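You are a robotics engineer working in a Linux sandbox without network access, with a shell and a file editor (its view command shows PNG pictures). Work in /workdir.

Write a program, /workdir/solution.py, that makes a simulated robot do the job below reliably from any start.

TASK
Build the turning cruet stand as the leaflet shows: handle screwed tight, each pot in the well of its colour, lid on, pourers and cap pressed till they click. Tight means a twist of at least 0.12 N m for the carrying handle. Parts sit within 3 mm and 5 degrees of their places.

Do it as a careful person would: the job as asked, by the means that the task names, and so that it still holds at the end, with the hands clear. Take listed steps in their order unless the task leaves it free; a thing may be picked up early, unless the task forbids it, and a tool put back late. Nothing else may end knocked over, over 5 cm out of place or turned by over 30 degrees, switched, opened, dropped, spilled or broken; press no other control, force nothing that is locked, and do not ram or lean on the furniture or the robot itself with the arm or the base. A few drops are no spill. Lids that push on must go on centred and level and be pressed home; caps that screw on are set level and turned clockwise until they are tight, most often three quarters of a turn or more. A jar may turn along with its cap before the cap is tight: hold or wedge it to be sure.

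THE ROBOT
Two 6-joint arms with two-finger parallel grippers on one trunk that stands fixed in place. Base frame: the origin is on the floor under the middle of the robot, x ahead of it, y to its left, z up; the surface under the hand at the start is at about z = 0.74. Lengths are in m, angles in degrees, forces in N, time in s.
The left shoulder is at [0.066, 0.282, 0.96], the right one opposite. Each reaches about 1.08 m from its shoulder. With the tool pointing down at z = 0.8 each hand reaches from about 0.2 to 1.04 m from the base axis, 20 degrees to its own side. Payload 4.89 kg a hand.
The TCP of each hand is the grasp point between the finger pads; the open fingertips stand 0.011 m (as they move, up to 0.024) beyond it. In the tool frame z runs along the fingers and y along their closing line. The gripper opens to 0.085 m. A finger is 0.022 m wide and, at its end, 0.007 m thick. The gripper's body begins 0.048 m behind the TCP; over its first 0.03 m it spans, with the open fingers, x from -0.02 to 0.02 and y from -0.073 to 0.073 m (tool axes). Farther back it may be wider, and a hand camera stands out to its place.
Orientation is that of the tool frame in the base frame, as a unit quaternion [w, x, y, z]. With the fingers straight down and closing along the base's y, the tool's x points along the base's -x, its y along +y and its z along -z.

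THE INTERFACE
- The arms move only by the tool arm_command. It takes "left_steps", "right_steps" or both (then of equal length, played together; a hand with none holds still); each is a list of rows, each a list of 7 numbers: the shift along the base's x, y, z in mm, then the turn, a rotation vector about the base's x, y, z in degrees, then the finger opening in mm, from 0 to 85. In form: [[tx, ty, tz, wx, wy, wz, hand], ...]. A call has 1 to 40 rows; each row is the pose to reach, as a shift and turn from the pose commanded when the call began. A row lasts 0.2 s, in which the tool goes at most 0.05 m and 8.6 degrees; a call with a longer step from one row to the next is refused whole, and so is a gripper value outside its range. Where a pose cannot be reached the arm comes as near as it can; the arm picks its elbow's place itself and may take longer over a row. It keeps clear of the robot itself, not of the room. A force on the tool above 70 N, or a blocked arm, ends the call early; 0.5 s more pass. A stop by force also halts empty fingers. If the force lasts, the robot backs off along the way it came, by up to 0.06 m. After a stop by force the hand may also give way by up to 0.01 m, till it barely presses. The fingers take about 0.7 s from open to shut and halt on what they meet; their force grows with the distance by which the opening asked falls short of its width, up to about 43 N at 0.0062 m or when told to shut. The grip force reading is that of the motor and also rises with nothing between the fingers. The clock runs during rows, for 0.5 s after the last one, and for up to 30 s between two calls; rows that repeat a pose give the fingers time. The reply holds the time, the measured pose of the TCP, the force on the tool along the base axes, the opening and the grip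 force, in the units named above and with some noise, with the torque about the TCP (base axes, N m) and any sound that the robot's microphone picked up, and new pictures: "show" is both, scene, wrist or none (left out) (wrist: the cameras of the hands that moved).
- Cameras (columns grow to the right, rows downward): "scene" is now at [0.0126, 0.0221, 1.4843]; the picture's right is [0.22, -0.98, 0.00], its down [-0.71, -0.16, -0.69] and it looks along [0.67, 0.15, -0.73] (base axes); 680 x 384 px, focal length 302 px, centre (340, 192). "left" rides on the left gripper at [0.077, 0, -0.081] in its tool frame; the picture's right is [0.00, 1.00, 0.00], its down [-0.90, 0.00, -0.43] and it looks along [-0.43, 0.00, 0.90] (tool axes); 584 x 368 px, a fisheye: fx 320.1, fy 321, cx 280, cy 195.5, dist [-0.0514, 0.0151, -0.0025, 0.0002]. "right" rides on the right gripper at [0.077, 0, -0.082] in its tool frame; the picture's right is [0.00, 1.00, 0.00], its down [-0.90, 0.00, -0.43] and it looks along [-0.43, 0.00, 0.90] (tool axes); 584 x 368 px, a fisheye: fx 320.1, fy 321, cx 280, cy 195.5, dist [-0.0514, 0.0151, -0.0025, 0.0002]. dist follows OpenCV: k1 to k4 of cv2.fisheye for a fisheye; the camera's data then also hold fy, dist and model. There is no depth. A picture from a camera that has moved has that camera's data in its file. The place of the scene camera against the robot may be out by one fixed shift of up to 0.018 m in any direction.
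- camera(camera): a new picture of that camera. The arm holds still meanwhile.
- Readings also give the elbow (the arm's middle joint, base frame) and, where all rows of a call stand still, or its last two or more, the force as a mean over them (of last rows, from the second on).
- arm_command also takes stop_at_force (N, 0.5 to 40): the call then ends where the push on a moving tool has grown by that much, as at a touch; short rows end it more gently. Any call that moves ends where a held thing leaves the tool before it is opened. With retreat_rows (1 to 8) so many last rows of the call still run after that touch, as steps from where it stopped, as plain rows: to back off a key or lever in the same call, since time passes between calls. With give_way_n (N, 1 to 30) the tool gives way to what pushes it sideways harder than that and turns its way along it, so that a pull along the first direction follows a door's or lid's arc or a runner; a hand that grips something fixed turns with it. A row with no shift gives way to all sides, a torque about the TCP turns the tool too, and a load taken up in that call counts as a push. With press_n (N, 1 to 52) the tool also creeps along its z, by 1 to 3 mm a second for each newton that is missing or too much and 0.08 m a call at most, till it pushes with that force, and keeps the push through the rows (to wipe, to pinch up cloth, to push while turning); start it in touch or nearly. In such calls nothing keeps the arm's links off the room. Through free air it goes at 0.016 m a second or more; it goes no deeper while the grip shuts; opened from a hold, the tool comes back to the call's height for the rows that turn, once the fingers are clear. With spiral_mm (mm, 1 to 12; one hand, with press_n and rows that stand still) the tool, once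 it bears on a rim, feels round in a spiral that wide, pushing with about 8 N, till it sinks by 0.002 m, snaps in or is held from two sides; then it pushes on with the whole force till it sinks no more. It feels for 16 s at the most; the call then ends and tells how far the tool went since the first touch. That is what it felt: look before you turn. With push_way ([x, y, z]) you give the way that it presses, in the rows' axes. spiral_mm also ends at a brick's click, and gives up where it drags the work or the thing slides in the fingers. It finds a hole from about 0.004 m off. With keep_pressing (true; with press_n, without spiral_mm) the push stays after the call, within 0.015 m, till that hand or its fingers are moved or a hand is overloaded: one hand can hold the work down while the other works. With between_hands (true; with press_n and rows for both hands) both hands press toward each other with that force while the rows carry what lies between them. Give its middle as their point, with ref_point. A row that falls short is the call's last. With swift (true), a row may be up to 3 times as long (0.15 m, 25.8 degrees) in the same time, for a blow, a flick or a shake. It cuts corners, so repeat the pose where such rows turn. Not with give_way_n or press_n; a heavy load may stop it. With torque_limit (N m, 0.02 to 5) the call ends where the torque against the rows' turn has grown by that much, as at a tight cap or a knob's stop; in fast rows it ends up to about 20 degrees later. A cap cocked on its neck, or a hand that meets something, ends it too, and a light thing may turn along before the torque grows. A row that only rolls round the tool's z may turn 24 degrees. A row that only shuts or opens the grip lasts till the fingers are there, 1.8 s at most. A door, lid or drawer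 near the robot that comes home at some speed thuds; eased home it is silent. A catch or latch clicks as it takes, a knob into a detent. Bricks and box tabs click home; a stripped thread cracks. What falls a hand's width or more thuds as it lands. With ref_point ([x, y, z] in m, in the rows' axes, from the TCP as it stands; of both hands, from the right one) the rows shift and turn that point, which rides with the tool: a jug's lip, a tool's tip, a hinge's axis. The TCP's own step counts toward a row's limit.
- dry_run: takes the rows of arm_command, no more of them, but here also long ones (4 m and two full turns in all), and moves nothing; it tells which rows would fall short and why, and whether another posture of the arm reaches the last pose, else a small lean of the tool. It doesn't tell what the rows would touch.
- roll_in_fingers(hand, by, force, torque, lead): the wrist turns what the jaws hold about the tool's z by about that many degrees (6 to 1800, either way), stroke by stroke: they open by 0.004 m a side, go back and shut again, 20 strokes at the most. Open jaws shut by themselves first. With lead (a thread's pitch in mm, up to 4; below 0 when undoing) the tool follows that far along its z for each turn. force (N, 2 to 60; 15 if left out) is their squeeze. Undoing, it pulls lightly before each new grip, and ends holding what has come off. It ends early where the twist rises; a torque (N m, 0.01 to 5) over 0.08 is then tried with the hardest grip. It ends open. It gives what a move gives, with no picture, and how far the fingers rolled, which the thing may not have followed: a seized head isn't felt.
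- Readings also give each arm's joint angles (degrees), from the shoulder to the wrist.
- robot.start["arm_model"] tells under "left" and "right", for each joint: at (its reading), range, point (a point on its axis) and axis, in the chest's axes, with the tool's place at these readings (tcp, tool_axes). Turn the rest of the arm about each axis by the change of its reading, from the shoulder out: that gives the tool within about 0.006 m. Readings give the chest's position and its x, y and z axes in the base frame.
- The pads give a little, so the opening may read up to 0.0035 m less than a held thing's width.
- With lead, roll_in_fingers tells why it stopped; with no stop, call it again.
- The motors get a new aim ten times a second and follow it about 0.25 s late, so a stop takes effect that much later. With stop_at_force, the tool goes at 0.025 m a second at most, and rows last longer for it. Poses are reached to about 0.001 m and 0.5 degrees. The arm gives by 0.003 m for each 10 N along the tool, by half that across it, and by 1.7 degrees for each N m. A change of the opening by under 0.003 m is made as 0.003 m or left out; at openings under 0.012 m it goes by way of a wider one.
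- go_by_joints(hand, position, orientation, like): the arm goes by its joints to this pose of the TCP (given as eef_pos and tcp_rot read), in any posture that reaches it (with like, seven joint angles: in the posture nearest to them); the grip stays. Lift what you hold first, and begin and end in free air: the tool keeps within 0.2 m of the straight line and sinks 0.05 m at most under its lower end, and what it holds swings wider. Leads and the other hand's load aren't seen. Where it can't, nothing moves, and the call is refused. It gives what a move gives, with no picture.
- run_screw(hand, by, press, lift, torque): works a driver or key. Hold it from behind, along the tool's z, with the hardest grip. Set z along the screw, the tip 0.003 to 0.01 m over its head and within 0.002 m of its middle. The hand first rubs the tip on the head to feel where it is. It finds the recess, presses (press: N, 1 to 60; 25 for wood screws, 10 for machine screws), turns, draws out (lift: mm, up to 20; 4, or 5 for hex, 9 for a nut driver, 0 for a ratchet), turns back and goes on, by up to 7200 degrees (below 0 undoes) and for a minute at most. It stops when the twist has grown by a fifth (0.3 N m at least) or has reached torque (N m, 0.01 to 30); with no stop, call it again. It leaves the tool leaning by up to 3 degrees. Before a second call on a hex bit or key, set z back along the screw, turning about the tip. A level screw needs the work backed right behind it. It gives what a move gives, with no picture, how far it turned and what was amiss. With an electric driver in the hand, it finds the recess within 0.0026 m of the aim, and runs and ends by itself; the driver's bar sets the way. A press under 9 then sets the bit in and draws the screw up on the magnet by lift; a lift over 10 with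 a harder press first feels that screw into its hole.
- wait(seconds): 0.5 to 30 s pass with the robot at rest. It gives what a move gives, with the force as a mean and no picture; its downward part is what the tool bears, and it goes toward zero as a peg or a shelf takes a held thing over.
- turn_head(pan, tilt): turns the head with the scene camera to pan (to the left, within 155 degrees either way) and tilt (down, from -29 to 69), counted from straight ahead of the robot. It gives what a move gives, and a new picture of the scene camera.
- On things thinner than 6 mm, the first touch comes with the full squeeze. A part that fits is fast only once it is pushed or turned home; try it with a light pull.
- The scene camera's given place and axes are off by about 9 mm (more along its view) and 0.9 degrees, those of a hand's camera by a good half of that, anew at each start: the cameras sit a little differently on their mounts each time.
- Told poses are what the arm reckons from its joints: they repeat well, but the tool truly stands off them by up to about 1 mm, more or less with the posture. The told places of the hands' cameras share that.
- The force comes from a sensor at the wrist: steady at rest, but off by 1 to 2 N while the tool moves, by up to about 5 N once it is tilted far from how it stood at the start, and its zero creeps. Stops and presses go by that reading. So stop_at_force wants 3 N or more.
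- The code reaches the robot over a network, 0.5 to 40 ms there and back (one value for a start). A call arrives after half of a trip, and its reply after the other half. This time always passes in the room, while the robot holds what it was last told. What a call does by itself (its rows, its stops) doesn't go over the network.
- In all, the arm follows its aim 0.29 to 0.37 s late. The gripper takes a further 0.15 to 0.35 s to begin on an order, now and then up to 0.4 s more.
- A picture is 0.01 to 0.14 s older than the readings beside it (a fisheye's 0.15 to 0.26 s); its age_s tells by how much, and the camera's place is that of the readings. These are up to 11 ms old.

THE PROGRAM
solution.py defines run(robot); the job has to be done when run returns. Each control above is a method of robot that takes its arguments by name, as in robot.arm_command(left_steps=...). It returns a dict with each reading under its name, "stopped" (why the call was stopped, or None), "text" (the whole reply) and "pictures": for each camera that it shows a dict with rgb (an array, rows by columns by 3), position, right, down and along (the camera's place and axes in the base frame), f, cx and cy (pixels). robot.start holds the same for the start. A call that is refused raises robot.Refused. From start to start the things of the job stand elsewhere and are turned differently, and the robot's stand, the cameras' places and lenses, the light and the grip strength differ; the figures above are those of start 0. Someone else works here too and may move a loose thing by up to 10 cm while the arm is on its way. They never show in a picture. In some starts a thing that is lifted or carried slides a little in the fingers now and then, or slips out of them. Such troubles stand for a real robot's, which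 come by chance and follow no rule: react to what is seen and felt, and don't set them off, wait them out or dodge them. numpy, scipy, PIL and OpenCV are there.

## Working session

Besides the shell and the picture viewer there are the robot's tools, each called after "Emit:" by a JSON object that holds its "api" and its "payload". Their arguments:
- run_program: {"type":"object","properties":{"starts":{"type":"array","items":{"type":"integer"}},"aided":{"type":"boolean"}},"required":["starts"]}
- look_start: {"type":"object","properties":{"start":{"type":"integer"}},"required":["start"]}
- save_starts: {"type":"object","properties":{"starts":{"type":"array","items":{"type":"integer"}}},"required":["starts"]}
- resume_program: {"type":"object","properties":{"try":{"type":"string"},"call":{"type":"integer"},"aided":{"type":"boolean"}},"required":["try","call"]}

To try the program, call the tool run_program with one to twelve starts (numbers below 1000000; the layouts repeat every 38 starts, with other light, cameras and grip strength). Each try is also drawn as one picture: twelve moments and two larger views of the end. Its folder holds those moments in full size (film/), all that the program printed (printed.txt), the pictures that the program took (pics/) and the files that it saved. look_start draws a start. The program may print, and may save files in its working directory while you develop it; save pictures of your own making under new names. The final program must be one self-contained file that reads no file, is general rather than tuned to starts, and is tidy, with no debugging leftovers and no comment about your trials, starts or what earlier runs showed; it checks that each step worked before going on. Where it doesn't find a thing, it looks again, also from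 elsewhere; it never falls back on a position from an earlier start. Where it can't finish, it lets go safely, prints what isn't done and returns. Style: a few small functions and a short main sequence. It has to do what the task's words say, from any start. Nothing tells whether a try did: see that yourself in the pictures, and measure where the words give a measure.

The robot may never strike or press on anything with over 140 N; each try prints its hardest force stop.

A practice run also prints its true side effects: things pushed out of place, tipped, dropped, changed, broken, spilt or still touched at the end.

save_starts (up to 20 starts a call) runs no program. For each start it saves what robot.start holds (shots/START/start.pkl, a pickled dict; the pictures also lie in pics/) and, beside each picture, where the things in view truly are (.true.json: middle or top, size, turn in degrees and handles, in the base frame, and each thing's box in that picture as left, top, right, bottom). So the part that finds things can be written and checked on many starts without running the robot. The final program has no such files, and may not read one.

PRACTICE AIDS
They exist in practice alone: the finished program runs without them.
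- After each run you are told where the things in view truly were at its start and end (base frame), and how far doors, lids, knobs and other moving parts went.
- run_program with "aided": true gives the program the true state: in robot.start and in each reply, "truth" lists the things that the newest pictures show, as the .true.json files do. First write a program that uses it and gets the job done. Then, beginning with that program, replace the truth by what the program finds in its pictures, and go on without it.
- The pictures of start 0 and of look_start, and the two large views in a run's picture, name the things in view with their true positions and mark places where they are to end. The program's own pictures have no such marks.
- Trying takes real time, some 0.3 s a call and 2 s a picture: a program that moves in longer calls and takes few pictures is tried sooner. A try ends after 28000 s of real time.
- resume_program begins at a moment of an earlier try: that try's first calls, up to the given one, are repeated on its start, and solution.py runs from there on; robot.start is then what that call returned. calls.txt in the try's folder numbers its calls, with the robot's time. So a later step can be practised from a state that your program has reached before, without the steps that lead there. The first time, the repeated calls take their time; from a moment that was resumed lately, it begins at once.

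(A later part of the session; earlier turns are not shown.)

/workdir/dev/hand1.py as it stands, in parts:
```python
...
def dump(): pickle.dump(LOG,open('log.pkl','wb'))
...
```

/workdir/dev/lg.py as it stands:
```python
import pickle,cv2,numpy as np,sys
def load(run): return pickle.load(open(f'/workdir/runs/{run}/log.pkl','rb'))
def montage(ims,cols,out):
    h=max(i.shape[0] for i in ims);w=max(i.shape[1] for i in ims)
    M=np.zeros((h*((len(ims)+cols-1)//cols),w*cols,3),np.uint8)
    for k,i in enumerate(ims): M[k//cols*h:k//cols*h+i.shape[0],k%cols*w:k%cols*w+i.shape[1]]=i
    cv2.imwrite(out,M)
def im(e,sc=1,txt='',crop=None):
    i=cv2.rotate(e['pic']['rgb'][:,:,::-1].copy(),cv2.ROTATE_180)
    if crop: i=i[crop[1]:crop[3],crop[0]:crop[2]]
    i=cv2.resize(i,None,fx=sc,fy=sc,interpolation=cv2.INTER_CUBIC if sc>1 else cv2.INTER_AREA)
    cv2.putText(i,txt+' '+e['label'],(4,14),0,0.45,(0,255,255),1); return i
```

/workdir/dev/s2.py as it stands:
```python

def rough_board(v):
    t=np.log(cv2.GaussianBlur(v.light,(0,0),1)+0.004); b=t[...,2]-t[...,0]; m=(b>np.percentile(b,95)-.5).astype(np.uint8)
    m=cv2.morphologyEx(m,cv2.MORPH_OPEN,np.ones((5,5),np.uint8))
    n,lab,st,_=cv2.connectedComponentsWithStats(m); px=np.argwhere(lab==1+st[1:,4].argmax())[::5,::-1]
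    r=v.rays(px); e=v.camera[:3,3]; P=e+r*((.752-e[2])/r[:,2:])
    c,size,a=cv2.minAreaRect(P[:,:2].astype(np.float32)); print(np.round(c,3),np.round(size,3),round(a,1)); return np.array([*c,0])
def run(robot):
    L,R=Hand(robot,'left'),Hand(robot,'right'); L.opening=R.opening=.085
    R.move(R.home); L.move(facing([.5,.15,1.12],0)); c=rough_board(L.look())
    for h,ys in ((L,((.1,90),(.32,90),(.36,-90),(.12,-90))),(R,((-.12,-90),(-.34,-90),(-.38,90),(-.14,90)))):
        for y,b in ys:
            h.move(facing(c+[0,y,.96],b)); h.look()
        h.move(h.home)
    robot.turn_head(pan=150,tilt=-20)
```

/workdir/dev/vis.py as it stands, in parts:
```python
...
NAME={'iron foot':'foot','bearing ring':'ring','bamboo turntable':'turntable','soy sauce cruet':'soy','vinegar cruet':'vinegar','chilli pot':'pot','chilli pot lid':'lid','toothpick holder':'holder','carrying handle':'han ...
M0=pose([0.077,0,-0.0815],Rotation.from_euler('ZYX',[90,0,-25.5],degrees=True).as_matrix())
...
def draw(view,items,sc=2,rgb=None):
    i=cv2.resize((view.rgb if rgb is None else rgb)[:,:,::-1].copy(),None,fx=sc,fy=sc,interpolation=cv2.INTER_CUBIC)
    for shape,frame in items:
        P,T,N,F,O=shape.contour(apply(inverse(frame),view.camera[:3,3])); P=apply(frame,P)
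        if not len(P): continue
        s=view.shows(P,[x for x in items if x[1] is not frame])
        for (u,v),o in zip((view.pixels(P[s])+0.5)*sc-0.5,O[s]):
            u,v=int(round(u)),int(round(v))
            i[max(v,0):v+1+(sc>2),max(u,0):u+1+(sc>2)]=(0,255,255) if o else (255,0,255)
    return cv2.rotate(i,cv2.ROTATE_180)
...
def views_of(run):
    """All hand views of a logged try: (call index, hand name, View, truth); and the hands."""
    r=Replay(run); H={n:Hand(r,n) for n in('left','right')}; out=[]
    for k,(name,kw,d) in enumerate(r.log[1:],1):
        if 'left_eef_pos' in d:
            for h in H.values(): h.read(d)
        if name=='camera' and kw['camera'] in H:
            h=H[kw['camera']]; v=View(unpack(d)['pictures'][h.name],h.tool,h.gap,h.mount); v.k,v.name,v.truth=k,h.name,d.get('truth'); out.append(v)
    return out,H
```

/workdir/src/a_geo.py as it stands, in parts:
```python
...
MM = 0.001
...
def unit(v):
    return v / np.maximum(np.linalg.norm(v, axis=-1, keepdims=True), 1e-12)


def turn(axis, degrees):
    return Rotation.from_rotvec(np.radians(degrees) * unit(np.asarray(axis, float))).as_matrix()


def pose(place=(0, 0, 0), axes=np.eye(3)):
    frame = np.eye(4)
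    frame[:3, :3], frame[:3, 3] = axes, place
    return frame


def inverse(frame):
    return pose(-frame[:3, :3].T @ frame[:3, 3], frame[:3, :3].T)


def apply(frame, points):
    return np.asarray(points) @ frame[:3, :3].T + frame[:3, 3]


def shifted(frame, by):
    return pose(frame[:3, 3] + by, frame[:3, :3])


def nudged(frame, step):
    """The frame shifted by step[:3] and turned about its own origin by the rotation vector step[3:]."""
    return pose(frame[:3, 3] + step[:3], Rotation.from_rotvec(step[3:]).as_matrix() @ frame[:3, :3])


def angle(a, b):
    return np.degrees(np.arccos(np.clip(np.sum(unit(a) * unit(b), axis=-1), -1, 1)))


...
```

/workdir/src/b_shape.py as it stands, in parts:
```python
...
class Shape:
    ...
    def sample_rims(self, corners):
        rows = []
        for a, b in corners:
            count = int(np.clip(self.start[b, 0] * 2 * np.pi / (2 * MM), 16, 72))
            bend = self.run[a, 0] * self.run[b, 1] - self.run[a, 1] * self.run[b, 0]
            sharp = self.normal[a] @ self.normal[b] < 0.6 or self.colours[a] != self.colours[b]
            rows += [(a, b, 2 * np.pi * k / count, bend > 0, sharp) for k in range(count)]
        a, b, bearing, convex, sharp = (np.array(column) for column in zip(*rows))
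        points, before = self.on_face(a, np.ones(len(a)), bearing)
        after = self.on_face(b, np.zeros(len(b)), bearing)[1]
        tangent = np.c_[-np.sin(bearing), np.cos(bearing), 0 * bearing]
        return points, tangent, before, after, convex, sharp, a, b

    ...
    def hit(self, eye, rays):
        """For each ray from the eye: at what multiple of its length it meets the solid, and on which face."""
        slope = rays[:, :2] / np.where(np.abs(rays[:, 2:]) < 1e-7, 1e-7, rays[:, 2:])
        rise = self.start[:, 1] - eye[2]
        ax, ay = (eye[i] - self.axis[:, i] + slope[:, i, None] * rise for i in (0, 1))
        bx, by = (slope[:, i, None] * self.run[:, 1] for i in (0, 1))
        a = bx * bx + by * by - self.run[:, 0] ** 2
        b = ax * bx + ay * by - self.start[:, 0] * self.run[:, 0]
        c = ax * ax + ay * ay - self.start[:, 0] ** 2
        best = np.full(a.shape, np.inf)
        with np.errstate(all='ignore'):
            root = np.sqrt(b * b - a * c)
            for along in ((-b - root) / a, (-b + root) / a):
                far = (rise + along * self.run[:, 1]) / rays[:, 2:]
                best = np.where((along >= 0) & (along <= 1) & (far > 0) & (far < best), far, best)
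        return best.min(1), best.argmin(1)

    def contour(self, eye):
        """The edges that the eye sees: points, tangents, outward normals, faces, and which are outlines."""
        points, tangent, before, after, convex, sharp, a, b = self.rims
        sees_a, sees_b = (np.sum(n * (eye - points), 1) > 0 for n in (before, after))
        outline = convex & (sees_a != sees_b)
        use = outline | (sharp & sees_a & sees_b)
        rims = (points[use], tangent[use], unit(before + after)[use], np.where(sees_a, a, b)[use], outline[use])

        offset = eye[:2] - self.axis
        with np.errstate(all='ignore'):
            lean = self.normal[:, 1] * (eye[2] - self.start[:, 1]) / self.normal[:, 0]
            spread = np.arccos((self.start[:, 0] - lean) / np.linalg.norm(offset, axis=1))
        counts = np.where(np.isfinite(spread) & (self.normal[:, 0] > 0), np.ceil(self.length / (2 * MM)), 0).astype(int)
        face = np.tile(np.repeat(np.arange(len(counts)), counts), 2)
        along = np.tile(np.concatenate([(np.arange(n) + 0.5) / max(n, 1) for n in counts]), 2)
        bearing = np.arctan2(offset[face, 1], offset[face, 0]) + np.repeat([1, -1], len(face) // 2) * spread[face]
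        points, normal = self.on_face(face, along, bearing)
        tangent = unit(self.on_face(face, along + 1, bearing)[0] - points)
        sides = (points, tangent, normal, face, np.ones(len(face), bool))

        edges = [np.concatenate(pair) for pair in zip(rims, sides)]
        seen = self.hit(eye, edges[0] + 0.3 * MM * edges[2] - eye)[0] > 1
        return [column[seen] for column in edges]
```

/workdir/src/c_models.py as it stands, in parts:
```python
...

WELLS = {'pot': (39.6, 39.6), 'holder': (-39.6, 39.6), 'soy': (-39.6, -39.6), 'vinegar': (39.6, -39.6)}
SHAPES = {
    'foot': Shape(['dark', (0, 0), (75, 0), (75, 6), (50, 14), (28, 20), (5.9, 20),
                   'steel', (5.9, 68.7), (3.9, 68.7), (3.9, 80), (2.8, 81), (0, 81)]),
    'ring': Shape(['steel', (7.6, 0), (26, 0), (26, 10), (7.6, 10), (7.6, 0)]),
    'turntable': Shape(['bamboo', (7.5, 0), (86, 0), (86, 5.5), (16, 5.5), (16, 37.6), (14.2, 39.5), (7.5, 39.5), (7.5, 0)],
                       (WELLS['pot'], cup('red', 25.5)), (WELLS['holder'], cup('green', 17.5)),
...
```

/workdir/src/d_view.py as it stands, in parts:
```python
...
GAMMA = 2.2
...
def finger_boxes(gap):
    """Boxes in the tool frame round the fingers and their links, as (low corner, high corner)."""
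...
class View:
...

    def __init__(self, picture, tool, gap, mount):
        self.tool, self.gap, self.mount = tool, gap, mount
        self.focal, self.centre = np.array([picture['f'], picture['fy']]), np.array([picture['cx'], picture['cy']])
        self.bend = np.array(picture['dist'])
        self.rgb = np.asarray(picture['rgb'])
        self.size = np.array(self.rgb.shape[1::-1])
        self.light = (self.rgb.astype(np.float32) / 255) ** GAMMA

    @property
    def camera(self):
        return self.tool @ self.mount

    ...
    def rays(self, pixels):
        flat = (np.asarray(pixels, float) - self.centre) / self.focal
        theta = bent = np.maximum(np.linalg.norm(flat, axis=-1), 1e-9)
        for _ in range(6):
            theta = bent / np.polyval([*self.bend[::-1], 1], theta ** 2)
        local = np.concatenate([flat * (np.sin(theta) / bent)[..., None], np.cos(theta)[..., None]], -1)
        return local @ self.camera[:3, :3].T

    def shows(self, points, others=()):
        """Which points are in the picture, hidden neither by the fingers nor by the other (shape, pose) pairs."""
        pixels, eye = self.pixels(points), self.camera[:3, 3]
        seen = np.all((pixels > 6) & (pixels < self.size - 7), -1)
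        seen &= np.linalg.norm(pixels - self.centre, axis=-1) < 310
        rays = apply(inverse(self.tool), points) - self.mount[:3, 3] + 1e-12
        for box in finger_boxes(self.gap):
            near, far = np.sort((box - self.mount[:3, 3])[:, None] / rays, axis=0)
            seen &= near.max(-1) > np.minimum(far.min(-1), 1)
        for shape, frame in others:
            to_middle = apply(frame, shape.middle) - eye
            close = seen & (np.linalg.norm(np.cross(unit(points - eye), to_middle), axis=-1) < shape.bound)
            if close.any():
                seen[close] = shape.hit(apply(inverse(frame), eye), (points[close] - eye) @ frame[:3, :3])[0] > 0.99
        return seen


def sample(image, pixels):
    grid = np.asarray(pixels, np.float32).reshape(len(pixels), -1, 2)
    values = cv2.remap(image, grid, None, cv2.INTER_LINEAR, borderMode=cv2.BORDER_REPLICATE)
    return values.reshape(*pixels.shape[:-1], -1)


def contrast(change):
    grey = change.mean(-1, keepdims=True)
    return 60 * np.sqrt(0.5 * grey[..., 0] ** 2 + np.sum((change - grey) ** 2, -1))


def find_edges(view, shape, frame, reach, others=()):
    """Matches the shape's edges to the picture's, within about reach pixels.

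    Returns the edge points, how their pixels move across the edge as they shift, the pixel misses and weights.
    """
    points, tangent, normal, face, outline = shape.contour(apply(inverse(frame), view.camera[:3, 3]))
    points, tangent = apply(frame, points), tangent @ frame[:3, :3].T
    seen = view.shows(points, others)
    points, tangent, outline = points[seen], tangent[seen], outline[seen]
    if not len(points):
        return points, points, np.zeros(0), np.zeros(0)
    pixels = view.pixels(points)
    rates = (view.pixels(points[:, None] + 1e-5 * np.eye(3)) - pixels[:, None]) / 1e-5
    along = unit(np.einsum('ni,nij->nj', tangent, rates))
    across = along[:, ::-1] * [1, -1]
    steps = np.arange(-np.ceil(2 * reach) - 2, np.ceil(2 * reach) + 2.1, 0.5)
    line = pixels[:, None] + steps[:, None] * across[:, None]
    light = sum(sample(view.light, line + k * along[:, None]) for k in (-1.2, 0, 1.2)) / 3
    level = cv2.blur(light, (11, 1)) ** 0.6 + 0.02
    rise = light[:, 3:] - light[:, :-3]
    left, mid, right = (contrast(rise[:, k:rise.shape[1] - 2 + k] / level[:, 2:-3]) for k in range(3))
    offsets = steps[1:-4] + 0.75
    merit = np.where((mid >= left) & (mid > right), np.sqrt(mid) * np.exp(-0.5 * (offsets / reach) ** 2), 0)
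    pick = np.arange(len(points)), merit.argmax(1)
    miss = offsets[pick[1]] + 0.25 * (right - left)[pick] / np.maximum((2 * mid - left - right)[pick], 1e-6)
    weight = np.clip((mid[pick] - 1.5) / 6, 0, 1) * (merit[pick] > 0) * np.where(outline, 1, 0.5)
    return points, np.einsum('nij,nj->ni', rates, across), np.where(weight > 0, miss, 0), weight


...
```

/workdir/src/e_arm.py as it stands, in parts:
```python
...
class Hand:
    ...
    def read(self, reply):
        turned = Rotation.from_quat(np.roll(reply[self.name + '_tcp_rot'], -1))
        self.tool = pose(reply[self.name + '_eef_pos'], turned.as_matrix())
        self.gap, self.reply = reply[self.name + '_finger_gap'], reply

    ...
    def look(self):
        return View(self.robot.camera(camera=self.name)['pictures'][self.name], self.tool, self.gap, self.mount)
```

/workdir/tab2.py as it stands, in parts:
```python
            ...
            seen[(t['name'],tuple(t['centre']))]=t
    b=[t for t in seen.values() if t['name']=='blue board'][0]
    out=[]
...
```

View /tmp/a.png

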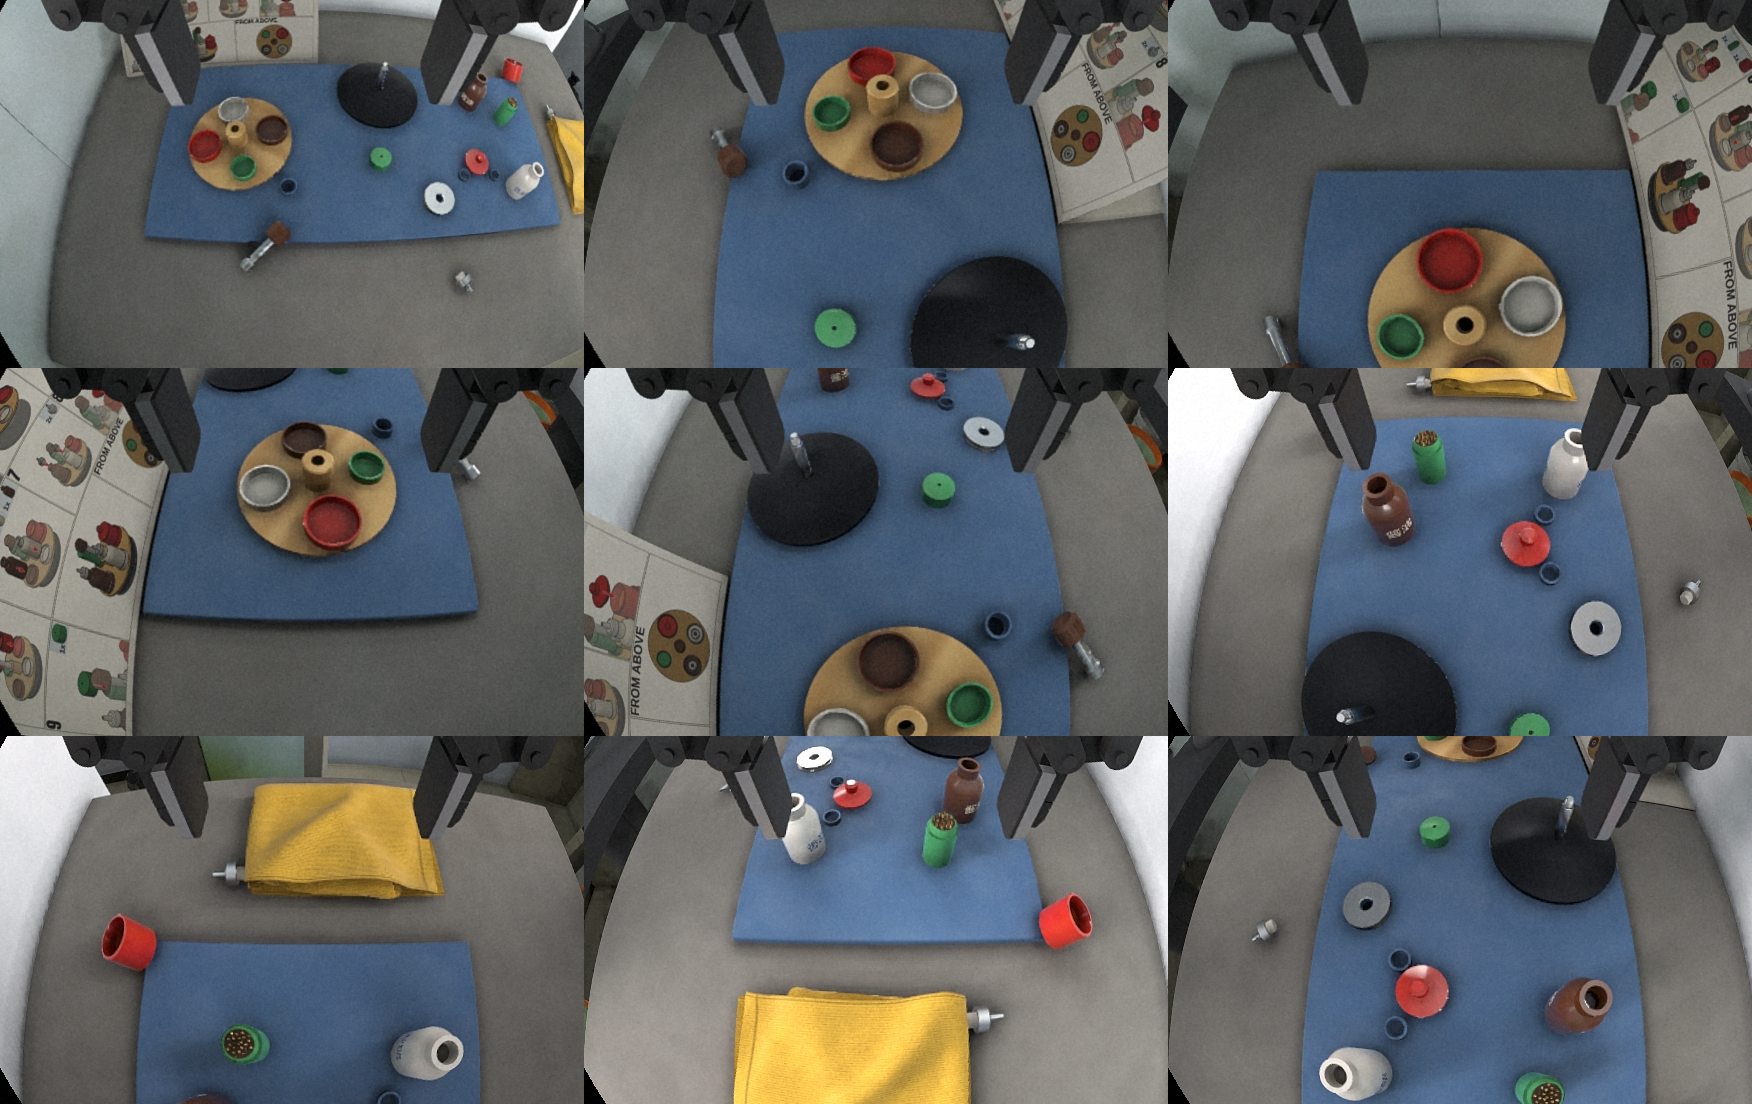

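```bash
cd /workdir && python - <<'EOF'
s=open('src/a_geo.py').read()
a=s.index('def nudged'); b=s.index('def angle')
s=s[:a]+'''def nudge(step):
    """The small move that shifts by step[:3] and turns by the rotation vector step[3:]."""
    return pose(step[:3], Rotation.from_rotvec(step[3:]).as_matrix())


'''+s[b:]
open('src/a_geo.py','w').write(s)

s=open('src/b_shape.py').read()
s=s.replace('''"""The edges that the eye sees: points, tangents, outward normals, faces, and which are outlines."""''','''"""The edges that the eye sees: their points, tangents and outward normals, and which are outlines."""''')
s=s.replace("points, tangent, before, after, convex, sharp, a, b = self.rims","points, tangent, before, after, convex, sharp = self.rims")
s=s.replace("return points, tangent, before, after, convex, sharp, a, b","return points, tangent, before, after, convex, sharp")
s=s.replace("unit(before + after)[use], np.where(sees_a, a, b)[use], outline[use])","unit(before + after)[use], outline[use])")
s=s.replace("sides = (points, tangent, normal, face, np.ones(len(face), bool))","sides = (points, tangent, normal, np.ones(len(face), bool))")
s+='''

class Slab:
    """The board: a flat block, with its origin in the middle of its underside."""

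    def __init__(self, width, length, height):
        self.half, self.height = np.array([width, length]) / 2, height
        self.middle = np.array([0, 0, height / 2])

    def contour(self, eye):
        corners = np.array([[1, -1, 0], [1, 1, 0], [-1, 1, 0], [-1, -1, 0], [1, -1, 0]]) * [*self.half, 0]
        points = np.concatenate([np.linspace(a, b, 62)[1:-1] for a, b in zip(corners, corners[1:])])
        tangent = np.repeat(unit(np.diff(corners, axis=0)), 60, axis=0)
        normal = np.cross(tangent, Z)
        points[np.sum(normal * (eye - points), 1) < 0, 2] = self.height
        return points, tangent, normal, np.ones(len(points), bool)
'''
open('src/b_shape.py','w').write(s)

s=open('src/c_models.py').read()
s=s.replace("SHAPES = {\n","SHAPES = {\n    'board': Slab(0.34, 0.74, BOARD - TABLE),\n").replace("WELLS = {","TABLE, BOARD = 0.740, 0.752\nWELLS = {")
s+='''

class Thing:
    """One of the shapes at a pose."""

    def __init__(self, kind, frame):
        self.kind, self.shape, self.frame = kind, SHAPES[kind], frame

    @property
    def middle(self):
        return apply(self.frame, self.shape.middle)

    @property
    def axis(self):
        return self.frame[:3, 2]
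'''
open('src/c_models.py','w').write(s)

s=open('src/d_view.py').read()
s=s.replace('''    def __init__(self, picture, tool, gap, mount):
        self.tool, self.gap, self.mount = tool, gap, mount
''','''    def __init__(self, picture, hand):
        self.hand, self.tool, self.gap = hand, hand.tool, hand.gap
''').replace("return self.tool @ self.mount","return self.tool @ self.hand.mount")
s=s.replace("nor by the other (shape, pose) pairs.","nor by the other things.")
s=s.replace('''        rays = apply(inverse(self.tool), points) - self.mount[:3, 3] + 1e-12
        for box in finger_boxes(self.gap):
            near, far = np.sort((box - self.mount[:3, 3])[:, None] / rays, axis=0)
            seen &= near.max(-1) > np.minimum(far.min(-1), 1)
        for shape, frame in others:
            to_middle = apply(frame, shape.middle) - eye
            close = seen & (np.linalg.norm(np.cross(unit(points - eye), to_middle), axis=-1) < shape.bound)
            if close.any():
                seen[close] = shape.hit(apply(inverse(frame), eye), (points[close] - eye) @ frame[:3, :3])[0] > 0.99
        return seen
''','''        rays = points - eye + 1e-12
        faces = (finger_boxes(self.gap) - self.hand.mount[:3, 3])[:, :, None] / (rays @ self.tool[:3, :3])
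        seen &= np.all(faces.min(1).max(-1) > np.minimum(faces.max(1).min(-1), 1), axis=0)
        ways = unit(rays)
        for thing in others:
            to_middle = thing.middle - eye
            close = seen & ((ways @ to_middle) ** 2 > to_middle @ to_middle - thing.shape.bound ** 2)
            if close.any():
                seen[close] = thing.shape.hit(apply(inverse(thing.frame), eye), rays[close] @ thing.frame[:3, :3]) > 0.99
        return seen
''')
a=s.index('def find_edges')
s=s[:a]+'''def find_edges(view, thing, reach, others=()):
    """Matches the thing's edges to the picture's, within about reach pixels.

    Returns the edge points, how their pixels move across the edge as they shift, the pixel misses and weights.
    """
    points, tangent, _, outline = thing.shape.contour(apply(inverse(thing.frame), view.camera[:3, 3]))
    points, tangent = apply(thing.frame, points), tangent @ thing.frame[:3, :3].T
    seen = view.shows(points, others)
    points, tangent, outline = points[seen], tangent[seen], outline[seen]
    if not len(points):
        return points, points, np.zeros(0), np.zeros(0)
    pixels = view.pixels(points)
    rates = (view.pixels(points[:, None] + 1e-5 * np.eye(3)) - pixels[:, None]) / 1e-5
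    along = unit(np.einsum('ni,nij->nj', tangent, rates))
    across = along[:, ::-1] * [1, -1]
    steps = np.arange(-np.ceil(2 * reach) - 2, np.ceil(2 * reach) + 2.1, 0.5)
    line = pixels[:, None] + steps[:, None] * across[:, None]
    light = sum(sample(view.light, line + k * along[:, None]) for k in (-1.2, 0, 1.2)) / 3
    level = cv2.blur(light, (11, 1)) ** 0.6 + 0.02
    rise = light[:, 3:] - light[:, :-3]
    left, mid, right = (contrast(rise[:, k:rise.shape[1] - 2 + k] / level[:, 2:-3]) for k in range(3))
    offsets = steps[1:-4] + 0.75
    merit = np.where((mid >= left) & (mid > right), np.sqrt(mid) * np.exp(-0.5 * (offsets / reach) ** 2), 0)
    pick = np.arange(len(points)), merit.argmax(1)
    miss = offsets[pick[1]] + 0.25 * (right - left)[pick] / np.maximum((2 * mid - left - right)[pick], 1e-6)
    weight = np.clip((mid[pick] - 1.5) / 6, 0, 1) * (merit[pick] > 0) * np.where(outline, 1, 0.5)
    return points, np.einsum('nij,nj->ni', rates, across), np.where(weight > 0, miss, 0), weight


def motion_rows(anchor, points, rates):
    """How the pixels move as the points shift along the anchor's axes and turn about them."""
    return np.c_[rates @ anchor[:3, :3], np.cross(points - anchor[:3, 3], rates) @ anchor[:3, :3]]


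def stiffness(slack):
    return 5 / (np.array(slack) * np.repeat([MM, np.radians(1)], 3)) ** 2


def fit(views, thing, slack, others=(), anchor=None, reaches=(5, 4, 3, 2, 1.5, 1.2, 1.2)):
    """Moves the thing until its edges lie on the pictures' edges.

    slack tells how far it may be expected to move along and about the anchor's axes, in mm and degrees.
    """
    anchor = pose(thing.middle) if anchor is None else anchor
    local, moved = inverse(anchor) @ thing.frame, np.zeros(6)
    for reach in reaches:
        normal, pull = np.diag(stiffness(slack)), -stiffness(slack) * moved
        for view in views:
            points, rates, miss, weight = find_edges(view, thing, reach, others)
            rows = motion_rows(shifted(anchor, anchor[:3, :3] @ moved[:3]), points, rates)
            weighted = rows.T * (weight / (1 + (miss / (0.4 * reach)) ** 2))
            normal, pull = normal + weighted @ rows, pull + weighted @ miss
        moved += np.linalg.solve(normal, pull)
        thing.frame = anchor @ nudge(moved) @ local
    return thing


def calibrate(views, slacks, reaches):
    """Fits the cameras' mounts on their hands together with the things, which are given with their slacks."""
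    things, hands = list(slacks), list(dict.fromkeys(view.hand for view in views))
    prior = np.concatenate([stiffness(slack) for slack in (*slacks.values(), *[(9, 9, 9, 0.5, 0.5, 0.5)] * len(hands))])
    moved = np.zeros(len(prior))
    for reach in reaches:
        normal, pull = np.diag(prior), -prior * moved
        for view, (i, thing) in itertools.product(views, enumerate(things)):
            others = [other for other in things if other is not thing and other.kind != 'board']
            points, rates, miss, weight = find_edges(view, thing, reach, others)
            rows = np.c_[motion_rows(pose(thing.middle), points, rates), -motion_rows(view.camera, points, rates)]
            weighted = rows.T * (weight / (1 + (miss / (0.4 * reach)) ** 2))
            columns = np.r_[6 * i + np.arange(6), 6 * (len(things) + hands.index(view.hand)) + np.arange(6)]
            normal[np.ix_(columns, columns)] += weighted @ rows
            pull[columns] += weighted @ miss
        steps = np.linalg.solve(normal, pull)
        moved += steps
        for thing, step in zip(things, steps.reshape(-1, 6)):
            thing.frame = pose(thing.middle) @ nudge(step) @ pose(-thing.middle) @ thing.frame
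        for hand, step in zip(hands, steps.reshape(-1, 6)[len(things):]):
            hand.mount = hand.mount @ nudge(step)
'''
open('src/d_view.py','w').write(s)
s=open('src/b_shape.py').read()
s=s.replace("at what multiple of its length it meets the solid, and on which face.","at what multiple of its length it meets the solid.").replace("return best.min(1), best.argmin(1)","return best.min(1)").replace("- eye)[0] > 1","- eye) > 1")
open('src/b_shape.py','w').write(s)
s=open('src/e_arm.py').read()
s=s.replace("['pictures'][self.name], self.tool, self.gap, self.mount)","['pictures'][self.name], self)")
open('src/e_arm.py','w').write(s)
s=open('dev/vis.py').read()
s=s.replace("h.tool,h.gap,h.mount)","h)")
s=s.replace('''    for shape,frame in items:
        P,T,N,F,O=shape.contour(apply(inverse(frame),view.camera[:3,3])); P=apply(frame,P)
        if not len(P): continue
        s=view.shows(P,[x for x in items if x[1] is not frame])''','''    for t in items:
        P,T,N,O=t.shape.contour(apply(inverse(t.frame),view.camera[:3,3])); P=apply(t.frame,P)
        if not len(P): continue
        s=view.shows(P,[x for x in items if x is not t and x.kind!='board'])''')
s+='''def truths(V):
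    T={}
    for v in V:
        for t in v.truth or []:
            n=NAME.get(t['name'],t['name'])
            if n=='pourer' and n in T and np.linalg.norm(np.array(T[n]['centre'])-t['centre'])>.02: n='pourer2'
            T[n]=t
    return T
def dmount(h): return np.r_[(h.mount[:3,3]-M0[:3,3])*1000,Rotation.from_matrix(h.mount[:3,:3]@M0[:3,:3].T).as_rotvec(degrees=True)].round(2)
RUNS=sorted(x.split('/')[-1] for x in glob.glob('/workdir/runs/013_*'))
'''
open('dev/vis.py','w').write(s)
EOF
cat > dev/cal2.py <<'EOF'
from vis import *
import time
exec(open('/workdir/dev/s2.py').read().replace("print(np.round(c,3),np.round(size,3),round(a,1));",""))
out={}
for run in RUNS:
    V,H=views_of(run); T=truths(V); t=time.time()
    b=Thing('board',pose(rough_board(V[0])+[0,0,TABLE]))
    calibrate(V,{b:(20,20,.01,.01,.01,3)},(16,14,12,9,6,4,3,2,1.5))
    m1=[dmount(h) for h in H.values()]
    sl={b:(20,20,.01,.01,.01,3)}
    for n,x in T.items():
        if n in SHAPES and x['tilt']==0: sl[Thing(n,pose(np.array(x['centre'])-SHAPES[n].middle,turn(Z,x['yaw'])))]=(3,3,.01,.01,.01,5)
    for th in list(sl)[1:]: th.frame[2,3]=BOARD if th.frame[2,3]>.746 else TABLE
    calibrate(V,sl,(3,2,1.5,1.2,1.2))
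    m2=[dmount(h) for h in H.values()]
    e=np.array([(th.middle-T[th.kind]['centre'])[:2] for th in list(sl)[1:]])*1000
    print(run,'board',((b.middle-T['blue board']['centre'])[:2]*1000).round(1),'L',m2[0],(m1[0]-m2[0]),'R',(m1[1]-m2[1]),'err',e.mean(0).round(1),e.std(0).round(1),round(time.time()-t,1))
    out[run]=({n:h.mount for n,h in H.items()},[(th.kind,th.frame) for th in sl])
pickle.dump(out,open('/workdir/dev/cal.pkl','wb'))
EOF
cd dev && python cal2.py
```

```text
013_start39 board [0.6 1.3] L [-2.71  4.11  7.48 -0.23 -0.22 -0.07] [ 3.05 -1.17 -3.14 -0.15 -0.06 -0.03] R [ 1.46  0.69 -2.01  0.08  0.06 -0.04] err [-0.3 -0.2] [0.4 0.3] 1.3
013_start40 board [0.3 3.1] L [ 5.49 -3.24 -2.41 -0.17 -0.45 -0.12] [ 3.37 -1.59 -0.33 -0.26 -0.19  0.09] R [ 2.21 -0.92 -1.26 -0.18 -0.18  0.16] err [-0.4  0.2] [0.2 0.3] 1.3
013_start41 board [0.6 2. ] L [ 1.    4.85 -1.01 -0.23 -0.3  -0.15] [ 1.13 -2.41 -2.8  -0.31  0.04 -0.1 ] R [ 1.64 -0.13 -0.92 -0.01 -0.04  0.01] err [-0.2  0. ] [0.4 0.4] 1.4
013_start44 board [1.9 1.8] L [-3.21 -0.11  7.43  0.4  -0.56 -0.15] [ 4.79 -1.23 -0.61 -0.23 -0.37 -0.06] R [-0.09 -0.13 -2.48 -0.07  0.24  0.07] err [ 0.6 -0.2] [0.4 0.2] 1.6
013_start46 board [0.7 2.7] L [-2.45 -6.9   2.63 -0.18 -0.23 -0.27] [ 1.49 -2.61 -3.32 -0.38 -0.05  0.06] R [ 2.85  0.69 -2.22  0.1  -0.15  0.08] err [0.3 0.1] [0.4 0.3] 1.3
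013_start47 board [1.  2.6] L [ 3.93  0.43 -8.47  0.32 -0.46 -0.49] [ 5.33 -1.52 -0.32 -0.28 -0.4   0.02] R [ 1.91  0.29 -1.07  0.09 -0.12  0.15] err [-0.2 -0. ] [0.4 0.4] 1.3
013_start48 board [ 0.7 -2.9] L [ 4.88  4.17  0.43 -0.15  0.12  0.13] [ 3.07  1.29 -1.31  0.11 -0.27  0.16] R [ 0.57  0.04 -0.93  0.01 -0.35  0.05] err [-0.1 -0.2] [0.2 0.2] 1.3
013_start50 board [-0.1 -1.7] L [-6.99 -0.59 -2.63  0.06  0.24  0.29] [ 1.82  0.77 -1.75  0.1  -0.1   0.07] R [ 4.94  2.79 -0.41  0.41 -0.57 -0.15] err [0.  0.2] [0.4 0.2] 1.2
013_start51 board [ 0.1 -2.2] L [ 3.12 -1.95 -4.75  0.15 -0.09  0.16] [ 1.06  0.83 -2.88  0.1   0.14  0.13] R [-0.13 -1.15  0.05 -0.13 -0.38  0.02] err [0.2 0. ] [0.4 0.2] 1.2
013_start53 board [ 1.3 -2.6] L [ 0.03  2.69  7.82 -0.45  0.03 -0.06] [ 2.29  1.82 -0.63  0.17 -0.19  0.19] R [-1.55  1.26 -1.18  0.16 -0.11  0.15] err [0.1 0. ] [0.4 0.3] 1.7
013_start54 board [0.7 2.2] L [-5.3   4.29  6.25  0.12  0.1   0.25] [ 3.91 -1.76 -2.46 -0.26 -0.21 -0.08] R [ 2.42  0.45 -1.44  0.07 -0.1  -0.05] err [0.1 0.3] [0.4 0.2] 1.6
013_start55 board [ 0.1 -1.9] L [ 0.56  3.59  4.95  0.26  0.18 -0.08] [ 3.    1.14 -2.51  0.14 -0.14  0.07] R [-0.11  1.48 -1.21  0.2  -0.25  0.06] err [-0.2  0.6] [0.3 0.3] 1.6
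```

```bash
cd /workdir/dev && cat > /tmp/t.py <<'EOF'
import sys; sys.path.insert(0,'/workdir/dev')
from vis import *
C=pickle.load(open('/workdir/dev/cal.pkl','rb')); ims=[]
for run in ('013_start47','013_start53'):
    V,H=views_of(run); T=truths(V)
    for n in H: H[n].mount=C[run][0][n]
    b=Thing('board',pose([*T['blue board']['centre'][:2],TABLE],C[run][1][0][1][:3,:3])); print(T['blue board'])
    # strips across each edge, per view
    for v in V:
        row=[]
        for (c,n) in (((.17,-.1),X),((-.17,-.1),-X),((.17,.15),X),((-.17,.15),-X),((0,.37),Y),((0,-.37),-Y)):
            u=np.linspace(-.02,.02,161); w=np.linspace(-.03,.03,50); P=apply(b.frame,np.array([*c,.012])+u[None,:,None]*n+w[:,None,None]*np.cross(n,Z))
            s=v.shows(P.reshape(-1,3)).reshape(P.shape[:2]); i=(sample(v.rgb,v.pixels(P))*s[...,None])[:,:,::-1].copy(); i[::3,80]=(0,255,255); i[:,0]=255;i[0]=255; row.append(i)
        ims.append(np.hstack(row))
montage(ims,1,'/tmp/a.png')
EOF
python /tmp/t.py
```

```text
{'name': 'blue board', 'centre': [0.695, 0.088, 0.753], 'size': [0.74, 0.34, 0.026], 'yaw': -90.0, 'tilt': 0, 'foot_top_z': [0.74, 0.766]}
{'name': 'blue board', 'centre': [0.695, 0.038, 0.753], 'size': [0.74, 0.34, 0.026], 'yaw': -90.0, 'tilt': 0, 'foot_top_z': [0.74, 0.766]}
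```

View /tmp/a.png

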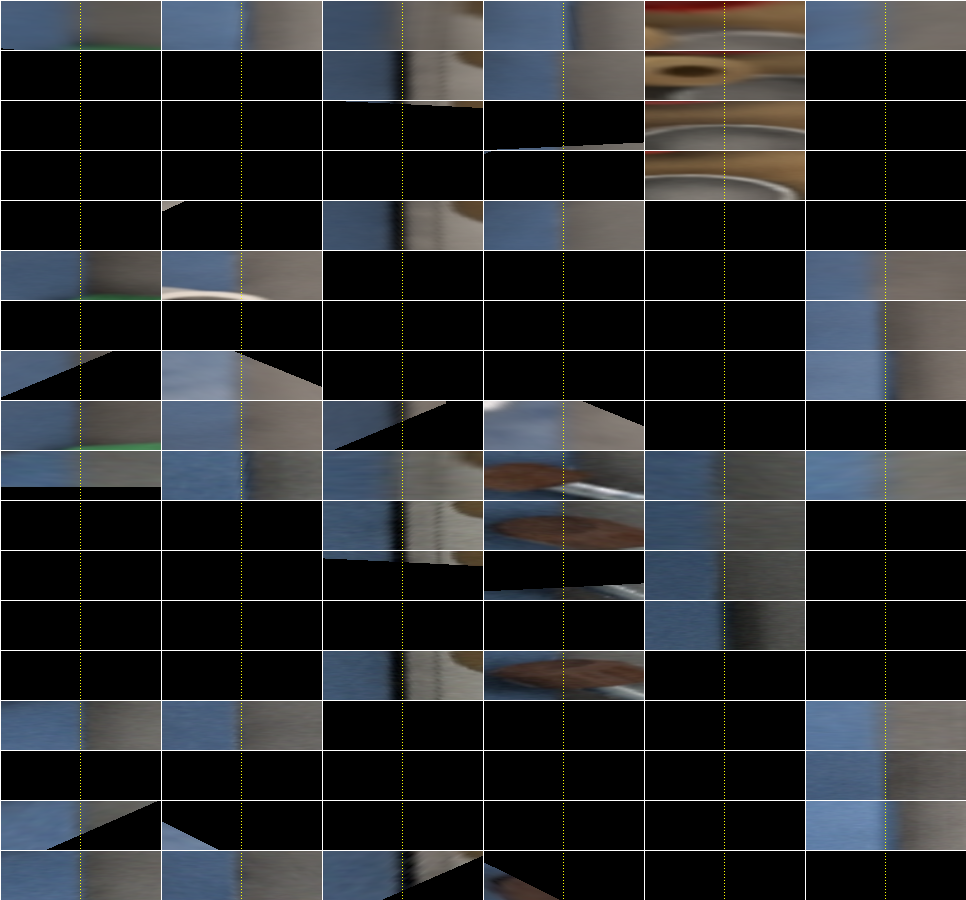

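```bash
cd /workdir && python - <<'EOF'
s=open('src/d_view.py').read()
s=s.replace('''        self.light = (self.rgb.astype(np.float32) / 255) ** GAMMA
''','''        self.light = (self.rgb.astype(np.float32) / 255) ** GAMMA
        self.blue = cv2.merge([np.maximum(self.light[..., 2] - 1.2 * self.light[..., 0], 0)] * 3)
''')
s=s.replace("    light = sum(sample(view.light, line","    image = view.blue if thing.kind == 'board' else view.light\n    light = sum(sample(image, line")
open('src/d_view.py','w').write(s)
s=open('src/b_shape.py').read()
s=s.replace('''        points[np.sum(normal * (eye - points), 1) < 0, 2] = self.height
        return points, tangent, normal, np.ones(len(points), bool)''','''        return points + self.height * Z - BEVEL * normal, tangent, normal, np.ones(len(points), bool)''')
s=s.replace("class Slab:","BEVEL = 0.001\n\n\nclass Slab:")
open('src/b_shape.py','w').write(s)
EOF
cd dev; python cal2.py
```

```text
013_start39 board [-0.5 -0.4] L [-3.03  4.37  7.75 -0.19 -0.23 -0.04] [-0.75  0.08 -1.89  0.03  0.08  0.02] R [-0.19  0.31 -0.66  0.05 -0.02 -0.01] err [-0.3 -0.2] [0.3 0.3] 1.3
013_start40 board [-1.1 -0.1] L [ 4.65 -3.36 -3.58 -0.19 -0.31 -0.1 ] [-0.6  -0.27 -1.48 -0.02 -0.01  0.06] R [ 0.35 -0.66 -0.92 -0.09 -0.12  0.01] err [-0.5 -0. ] [0.3 0.3] 0.9
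013_start41 board [-0.3 -0. ] L [ 0.98  5.31 -0.7  -0.13 -0.34 -0.15] [-0.96 -0.46 -1.41 -0.05  0.07 -0.02] R [-0.24 -0.52 -0.46 -0.08 -0.01  0.03] err [-0.2 -0.1] [0.3 0.4] 0.9
013_start44 board [0.1 0.1] L [-4.03 -0.01  6.44  0.44 -0.43 -0.16] [ 0.23  0.01 -1.2  -0.05 -0.08  0.05] R [-1.41  0.14 -1.8   0.01  0.11 -0.09] err [ 0.6 -0.3] [0.4 0.2] 1.0
013_start46 board [-0.2  0.2] L [-2.68 -6.41  2.94 -0.1  -0.21 -0.24] [-0.47 -0.02 -1.82 -0.02  0.04  0.09] R [ 1.14  0.87 -0.8   0.13 -0.21  0.11] err [0.3 0.1] [0.4 0.3] 1.0
013_start47 board [-0.5  0.4] L [ 3.48  0.69 -9.24  0.37 -0.39 -0.48] [-0.2  -0.17 -1.77 -0.08 -0.02  0.06] R [ 0.2  -0.04 -0.59 -0.01 -0.13  0.01] err [-0.1 -0.2] [0.4 0.5] 1.0
013_start48 board [-0.7 -0.3] L [ 4.22  3.84 -0.64 -0.21  0.21  0.12] [ 0.99 -0.29 -1.48 -0.04 -0.17  0.01] R [ 1.19 -0.51 -0.32 -0.07 -0.31 -0.04] err [-0.2 -0.1] [0.1 0.2] 0.9
013_start50 board [-0.2  0.2] L [-6.83 -1.1  -1.86 -0.03  0.13  0.29] [-0.06  0.05 -0.92  0.   -0.05  0.05] R [ 0.27  2.09 -0.47  0.3  -0.08  0.03] err [0.2 0.3] [0.3 0.2] 1.1
013_start51 board [-0.5 -0.2] L [ 3.04 -2.23 -4.7   0.1  -0.14  0.15] [ 0.3   0.02 -1.29  0.   -0.06  0.04] R [ 0.04 -2.4  -0.16 -0.33 -0.12 -0.04] err [ 0.1 -0. ] [0.3 0.1] 1.1
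013_start53 board [-0.4 -0.7] L [-0.45  2.74  7.08 -0.44  0.11 -0.1 ] [-0.34  0.86 -1.44  0.12  0.03 -0.01] R [-1.18  1.9  -0.54  0.26 -0.05  0.02] err [ 0.2 -0. ] [0.4 0.2] 1.0
013_start54 board [-0.3  0. ] L [-5.29  4.83  7.14  0.22  0.01  0.28] [-0.26 -0.1  -1.71 -0.03  0.04 -0.03] R [ 0.11  0.18 -0.39  0.02 -0.09 -0.02] err [0.1 0.4] [0.3 0.1] 0.9
013_start55 board [-0.7 -0.1] L [ 0.44  3.29  4.95  0.21  0.15 -0.07] [ 0.75  0.22 -1.46  0.03 -0.13  0.03] R [ 0.77  1.33 -0.45  0.17 -0.23  0.09] err [-0.2  0.5] [0.2 0.2] 1.1
```

```bash
cd /workdir && sed -i 's/^BEVEL = 0.001$/BEVEL = 0.0018/' src/b_shape.py && cd dev && python cal2.py | cut -c1-200 | head -4 && cat > col1.py <<'EOF'
from vis import *
C=pickle.load(open('/workdir/dev/cal.pkl','rb')); D={}
def feats(v):
    t=np.log(cv2.GaussianBlur(v.light,(0,0),.7)+1e-4); b=t[...,2]-t[...,0]
    b=np.log(v.light[...,2]+.004)-np.log(v.light[...,0]+.004)
    ref=np.median(v.light[b>np.percentile(b,95)-.4],0)
    t=np.log(cv2.GaussianBlur(v.light,(0,0),.7)/ref*[.4,.8,1.35]+.03)
    return np.dstack([t[...,0]-t[...,1],t[...,2]-t[...,1],t[...,1]]).astype(np.float32)
for run in RUNS:
    V,H=views_of(run)
    for n in H: H[n].mount=C[run][0][n]
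    T=[Thing(*x) for x in C[run][1]]; parts=T[1:]
    for v in V[1:]:
        F=feats(v); e=v.camera[:3,3]
        for t in parts:
            P=apply(t.frame,t.shape.skin); N=t.shape.skin_normal@t.frame[:3,:3].T
            s=(np.sum(N*unit(e-P),1)>.35); s[s]=v.shows(P[s]+3e-4*N[s],parts) if s.any() else []
            if not s.any(): continue
            f=sample(F,v.pixels(P[s])); c=np.array(t.shape.colours)[t.shape.skin_face[s]]
            for k in set(c): D.setdefault((k,t.kind),[]).append(f[c==k])
        rng=np.random.default_rng(0)
        for k,lo,hi,z in(('board',(-.16,-.36),(.16,.36),BOARD),('table',(-.35,-.39),(-.19,.5),TABLE),('table2',(.19,-.5),(.33,.05),TABLE),('shirt',(-.1,-.57),(.08,-.44),.76)):
            P=np.c_[rng.uniform(lo,hi,(500,2))+T[0].frame[:2,3],np.full(500,z)]; s=v.shows(P,parts)
            if s.any(): D.setdefault((k,''),[]).append(sample(F,v.pixels(P[s])))
for k in sorted(D):
    f=np.concatenate(D[k]); q=np.percentile(f,[10,50,90],axis=0); print(f'{k[0]:7s}{k[1]:10s}{len(f):6d}',*[q[:,i].round(2) for i in range(3)])
EOF
python col1.py
```

```text
013_start39 board [-0.4 -0.8] L [-3.3   4.41  7.95 -0.18 -0.21 -0.05] [-2.1   0.21 -0.85  0.05  0.13  0.02] R [-0.4   0.29  0.16  0.05 -0.04 -0.01] err [-0.3 -0.2] [0.2 0.2] 0.8
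013_start40 board [-1.1 -0.4] L [ 4.72 -3.19 -3.1  -0.15 -0.34 -0.1 ] [-0.24  0.18 -0.35  0.02 -0.09  0.06] R [ 0.31 -0.87 -0.06 -0.12 -0.16 -0.01] err [-0.5  0. ] [0.3 0.3] 0.9
013_start41 board [-0.2 -0.5] L [ 0.82  5.33 -0.37 -0.12 -0.34 -0.16] [-2.85 -0.05 -0.59  0.01  0.17 -0.02] R [-0.46 -0.4   0.2  -0.06 -0.02  0.02] err [-0.2 -0.1] [0.3 0.4] 0.8
013_start44 board [0.2 0.2] L [-4.56 -0.04  6.52  0.42 -0.4  -0.15] [-1.88  1.14 -0.15  0.13  0.01  0.07] R [-1.17  0.18 -0.74  0.01 -0.02 -0.06] err [ 0.6 -0.2] [0.3 0.2] 1.0
bamboo turntable   6788 [-0.02  0.39  0.68] [-1.01 -0.86 -0.17] [-1.73 -0.04  0.75]
board             16878 [-0.7  -0.65 -0.54] [0.43 0.5  0.54] [-0.67 -0.2   0.05]
brown  handle       383 [0.14 0.57 0.7 ] [-0.48 -0.35  0.13] [-2.03 -0.92 -0.21]
brown  pot         1769 [1.03 1.43 1.88] [-0.86 -0.5  -0.24] [-2.52 -1.68 -1.19]
brown  soy         5282 [0.14 0.52 0.8 ] [-0.45 -0.2   0.11] [-2.13 -1.39 -0.39]
brown  turntable   1195 [0.37 0.54 0.74] [-0.68 -0.36 -0.21] [-2.49 -1.62 -0.84]
dark   cap          130 [-1.44 -1.31 -1.07] [-1.   -0.86 -0.68] [-0.63  0.08  0.58]
dark   foot       12743 [-0.21 -0.14 -0.09] [0.03 0.1  0.17] [-2.69 -2.33 -1.64]
dark   soy          502 [0.08 0.53 0.89] [-0.43 -0.2  -0.04] [-3.42 -2.91 -1.43]
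dark   vinegar      387 [-0.09 -0.03  0.02] [-0.22 -0.18 -0.13] [-1.54 -0.59  0.68]
green  cap         4801 [-1.5  -1.33 -1.04] [-0.96 -0.82 -0.42] [-1.16  0.65  1.  ]
green  holder      4318 [-1.63 -1.51 -1.1 ] [-0.98 -0.81 -0.4 ] [-1.08 -0.35  0.31]
green  turntable    847 [-1.45 -1.18 -0.57] [-1.05 -0.89 -0.75] [-1.19 -0.28  0.35]
picks  holder      1363 [-0.59  0.29  0.43] [-0.9  -0.7  -0.43] [-1.7  -1.08 -0.22]
red    lid         9047 [1.19 1.76 2.38] [-0.24 -0.12  0.01] [-1.6  -0.97 -0.25]
red    pot         3990 [1.24 2.04 2.65] [-0.35  0.04  0.35] [-3.09 -2.14 -0.68]
red    turntable   1211 [1.49 2.05 2.53] [-0.5 -0.2 -0.1] [-2.74 -1.77 -1.06]
shirt              9697 [0.29 0.38 0.45] [-2.02 -1.87 -1.48] [0.34 0.79 1.14]
steel  foot         680 [-0.33 -0.17 -0.1 ] [-0.04  0.04  0.26] [-2.17 -0.04  1.13]
steel  handle       274 [-0.68 -0.42 -0.19] [0.12 0.35 0.56] [-1.74 -0.82 -0.08]
steel  ring        9916 [-0.21 -0.13 -0.07] [-0.07 -0.01  0.08] [-0.64  0.94  1.66]
table             17502 [-0.1  -0.05 -0.  ] [-0.18 -0.15 -0.11] [-0.23  0.1   0.35]
table2            18180 [-0.11 -0.06 -0.01] [-0.19 -0.15 -0.11] [-0.46 -0.08  0.27]
white  turntable   1125 [-0.09 -0.04  0.05] [-0.26 -0.17 -0.12] [-0.29  0.56  1.02]
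white  vinegar     3962 [-0.18 -0.08 -0.01] [-0.16 -0.1   0.02] [-0.13  0.81  1.34]
```

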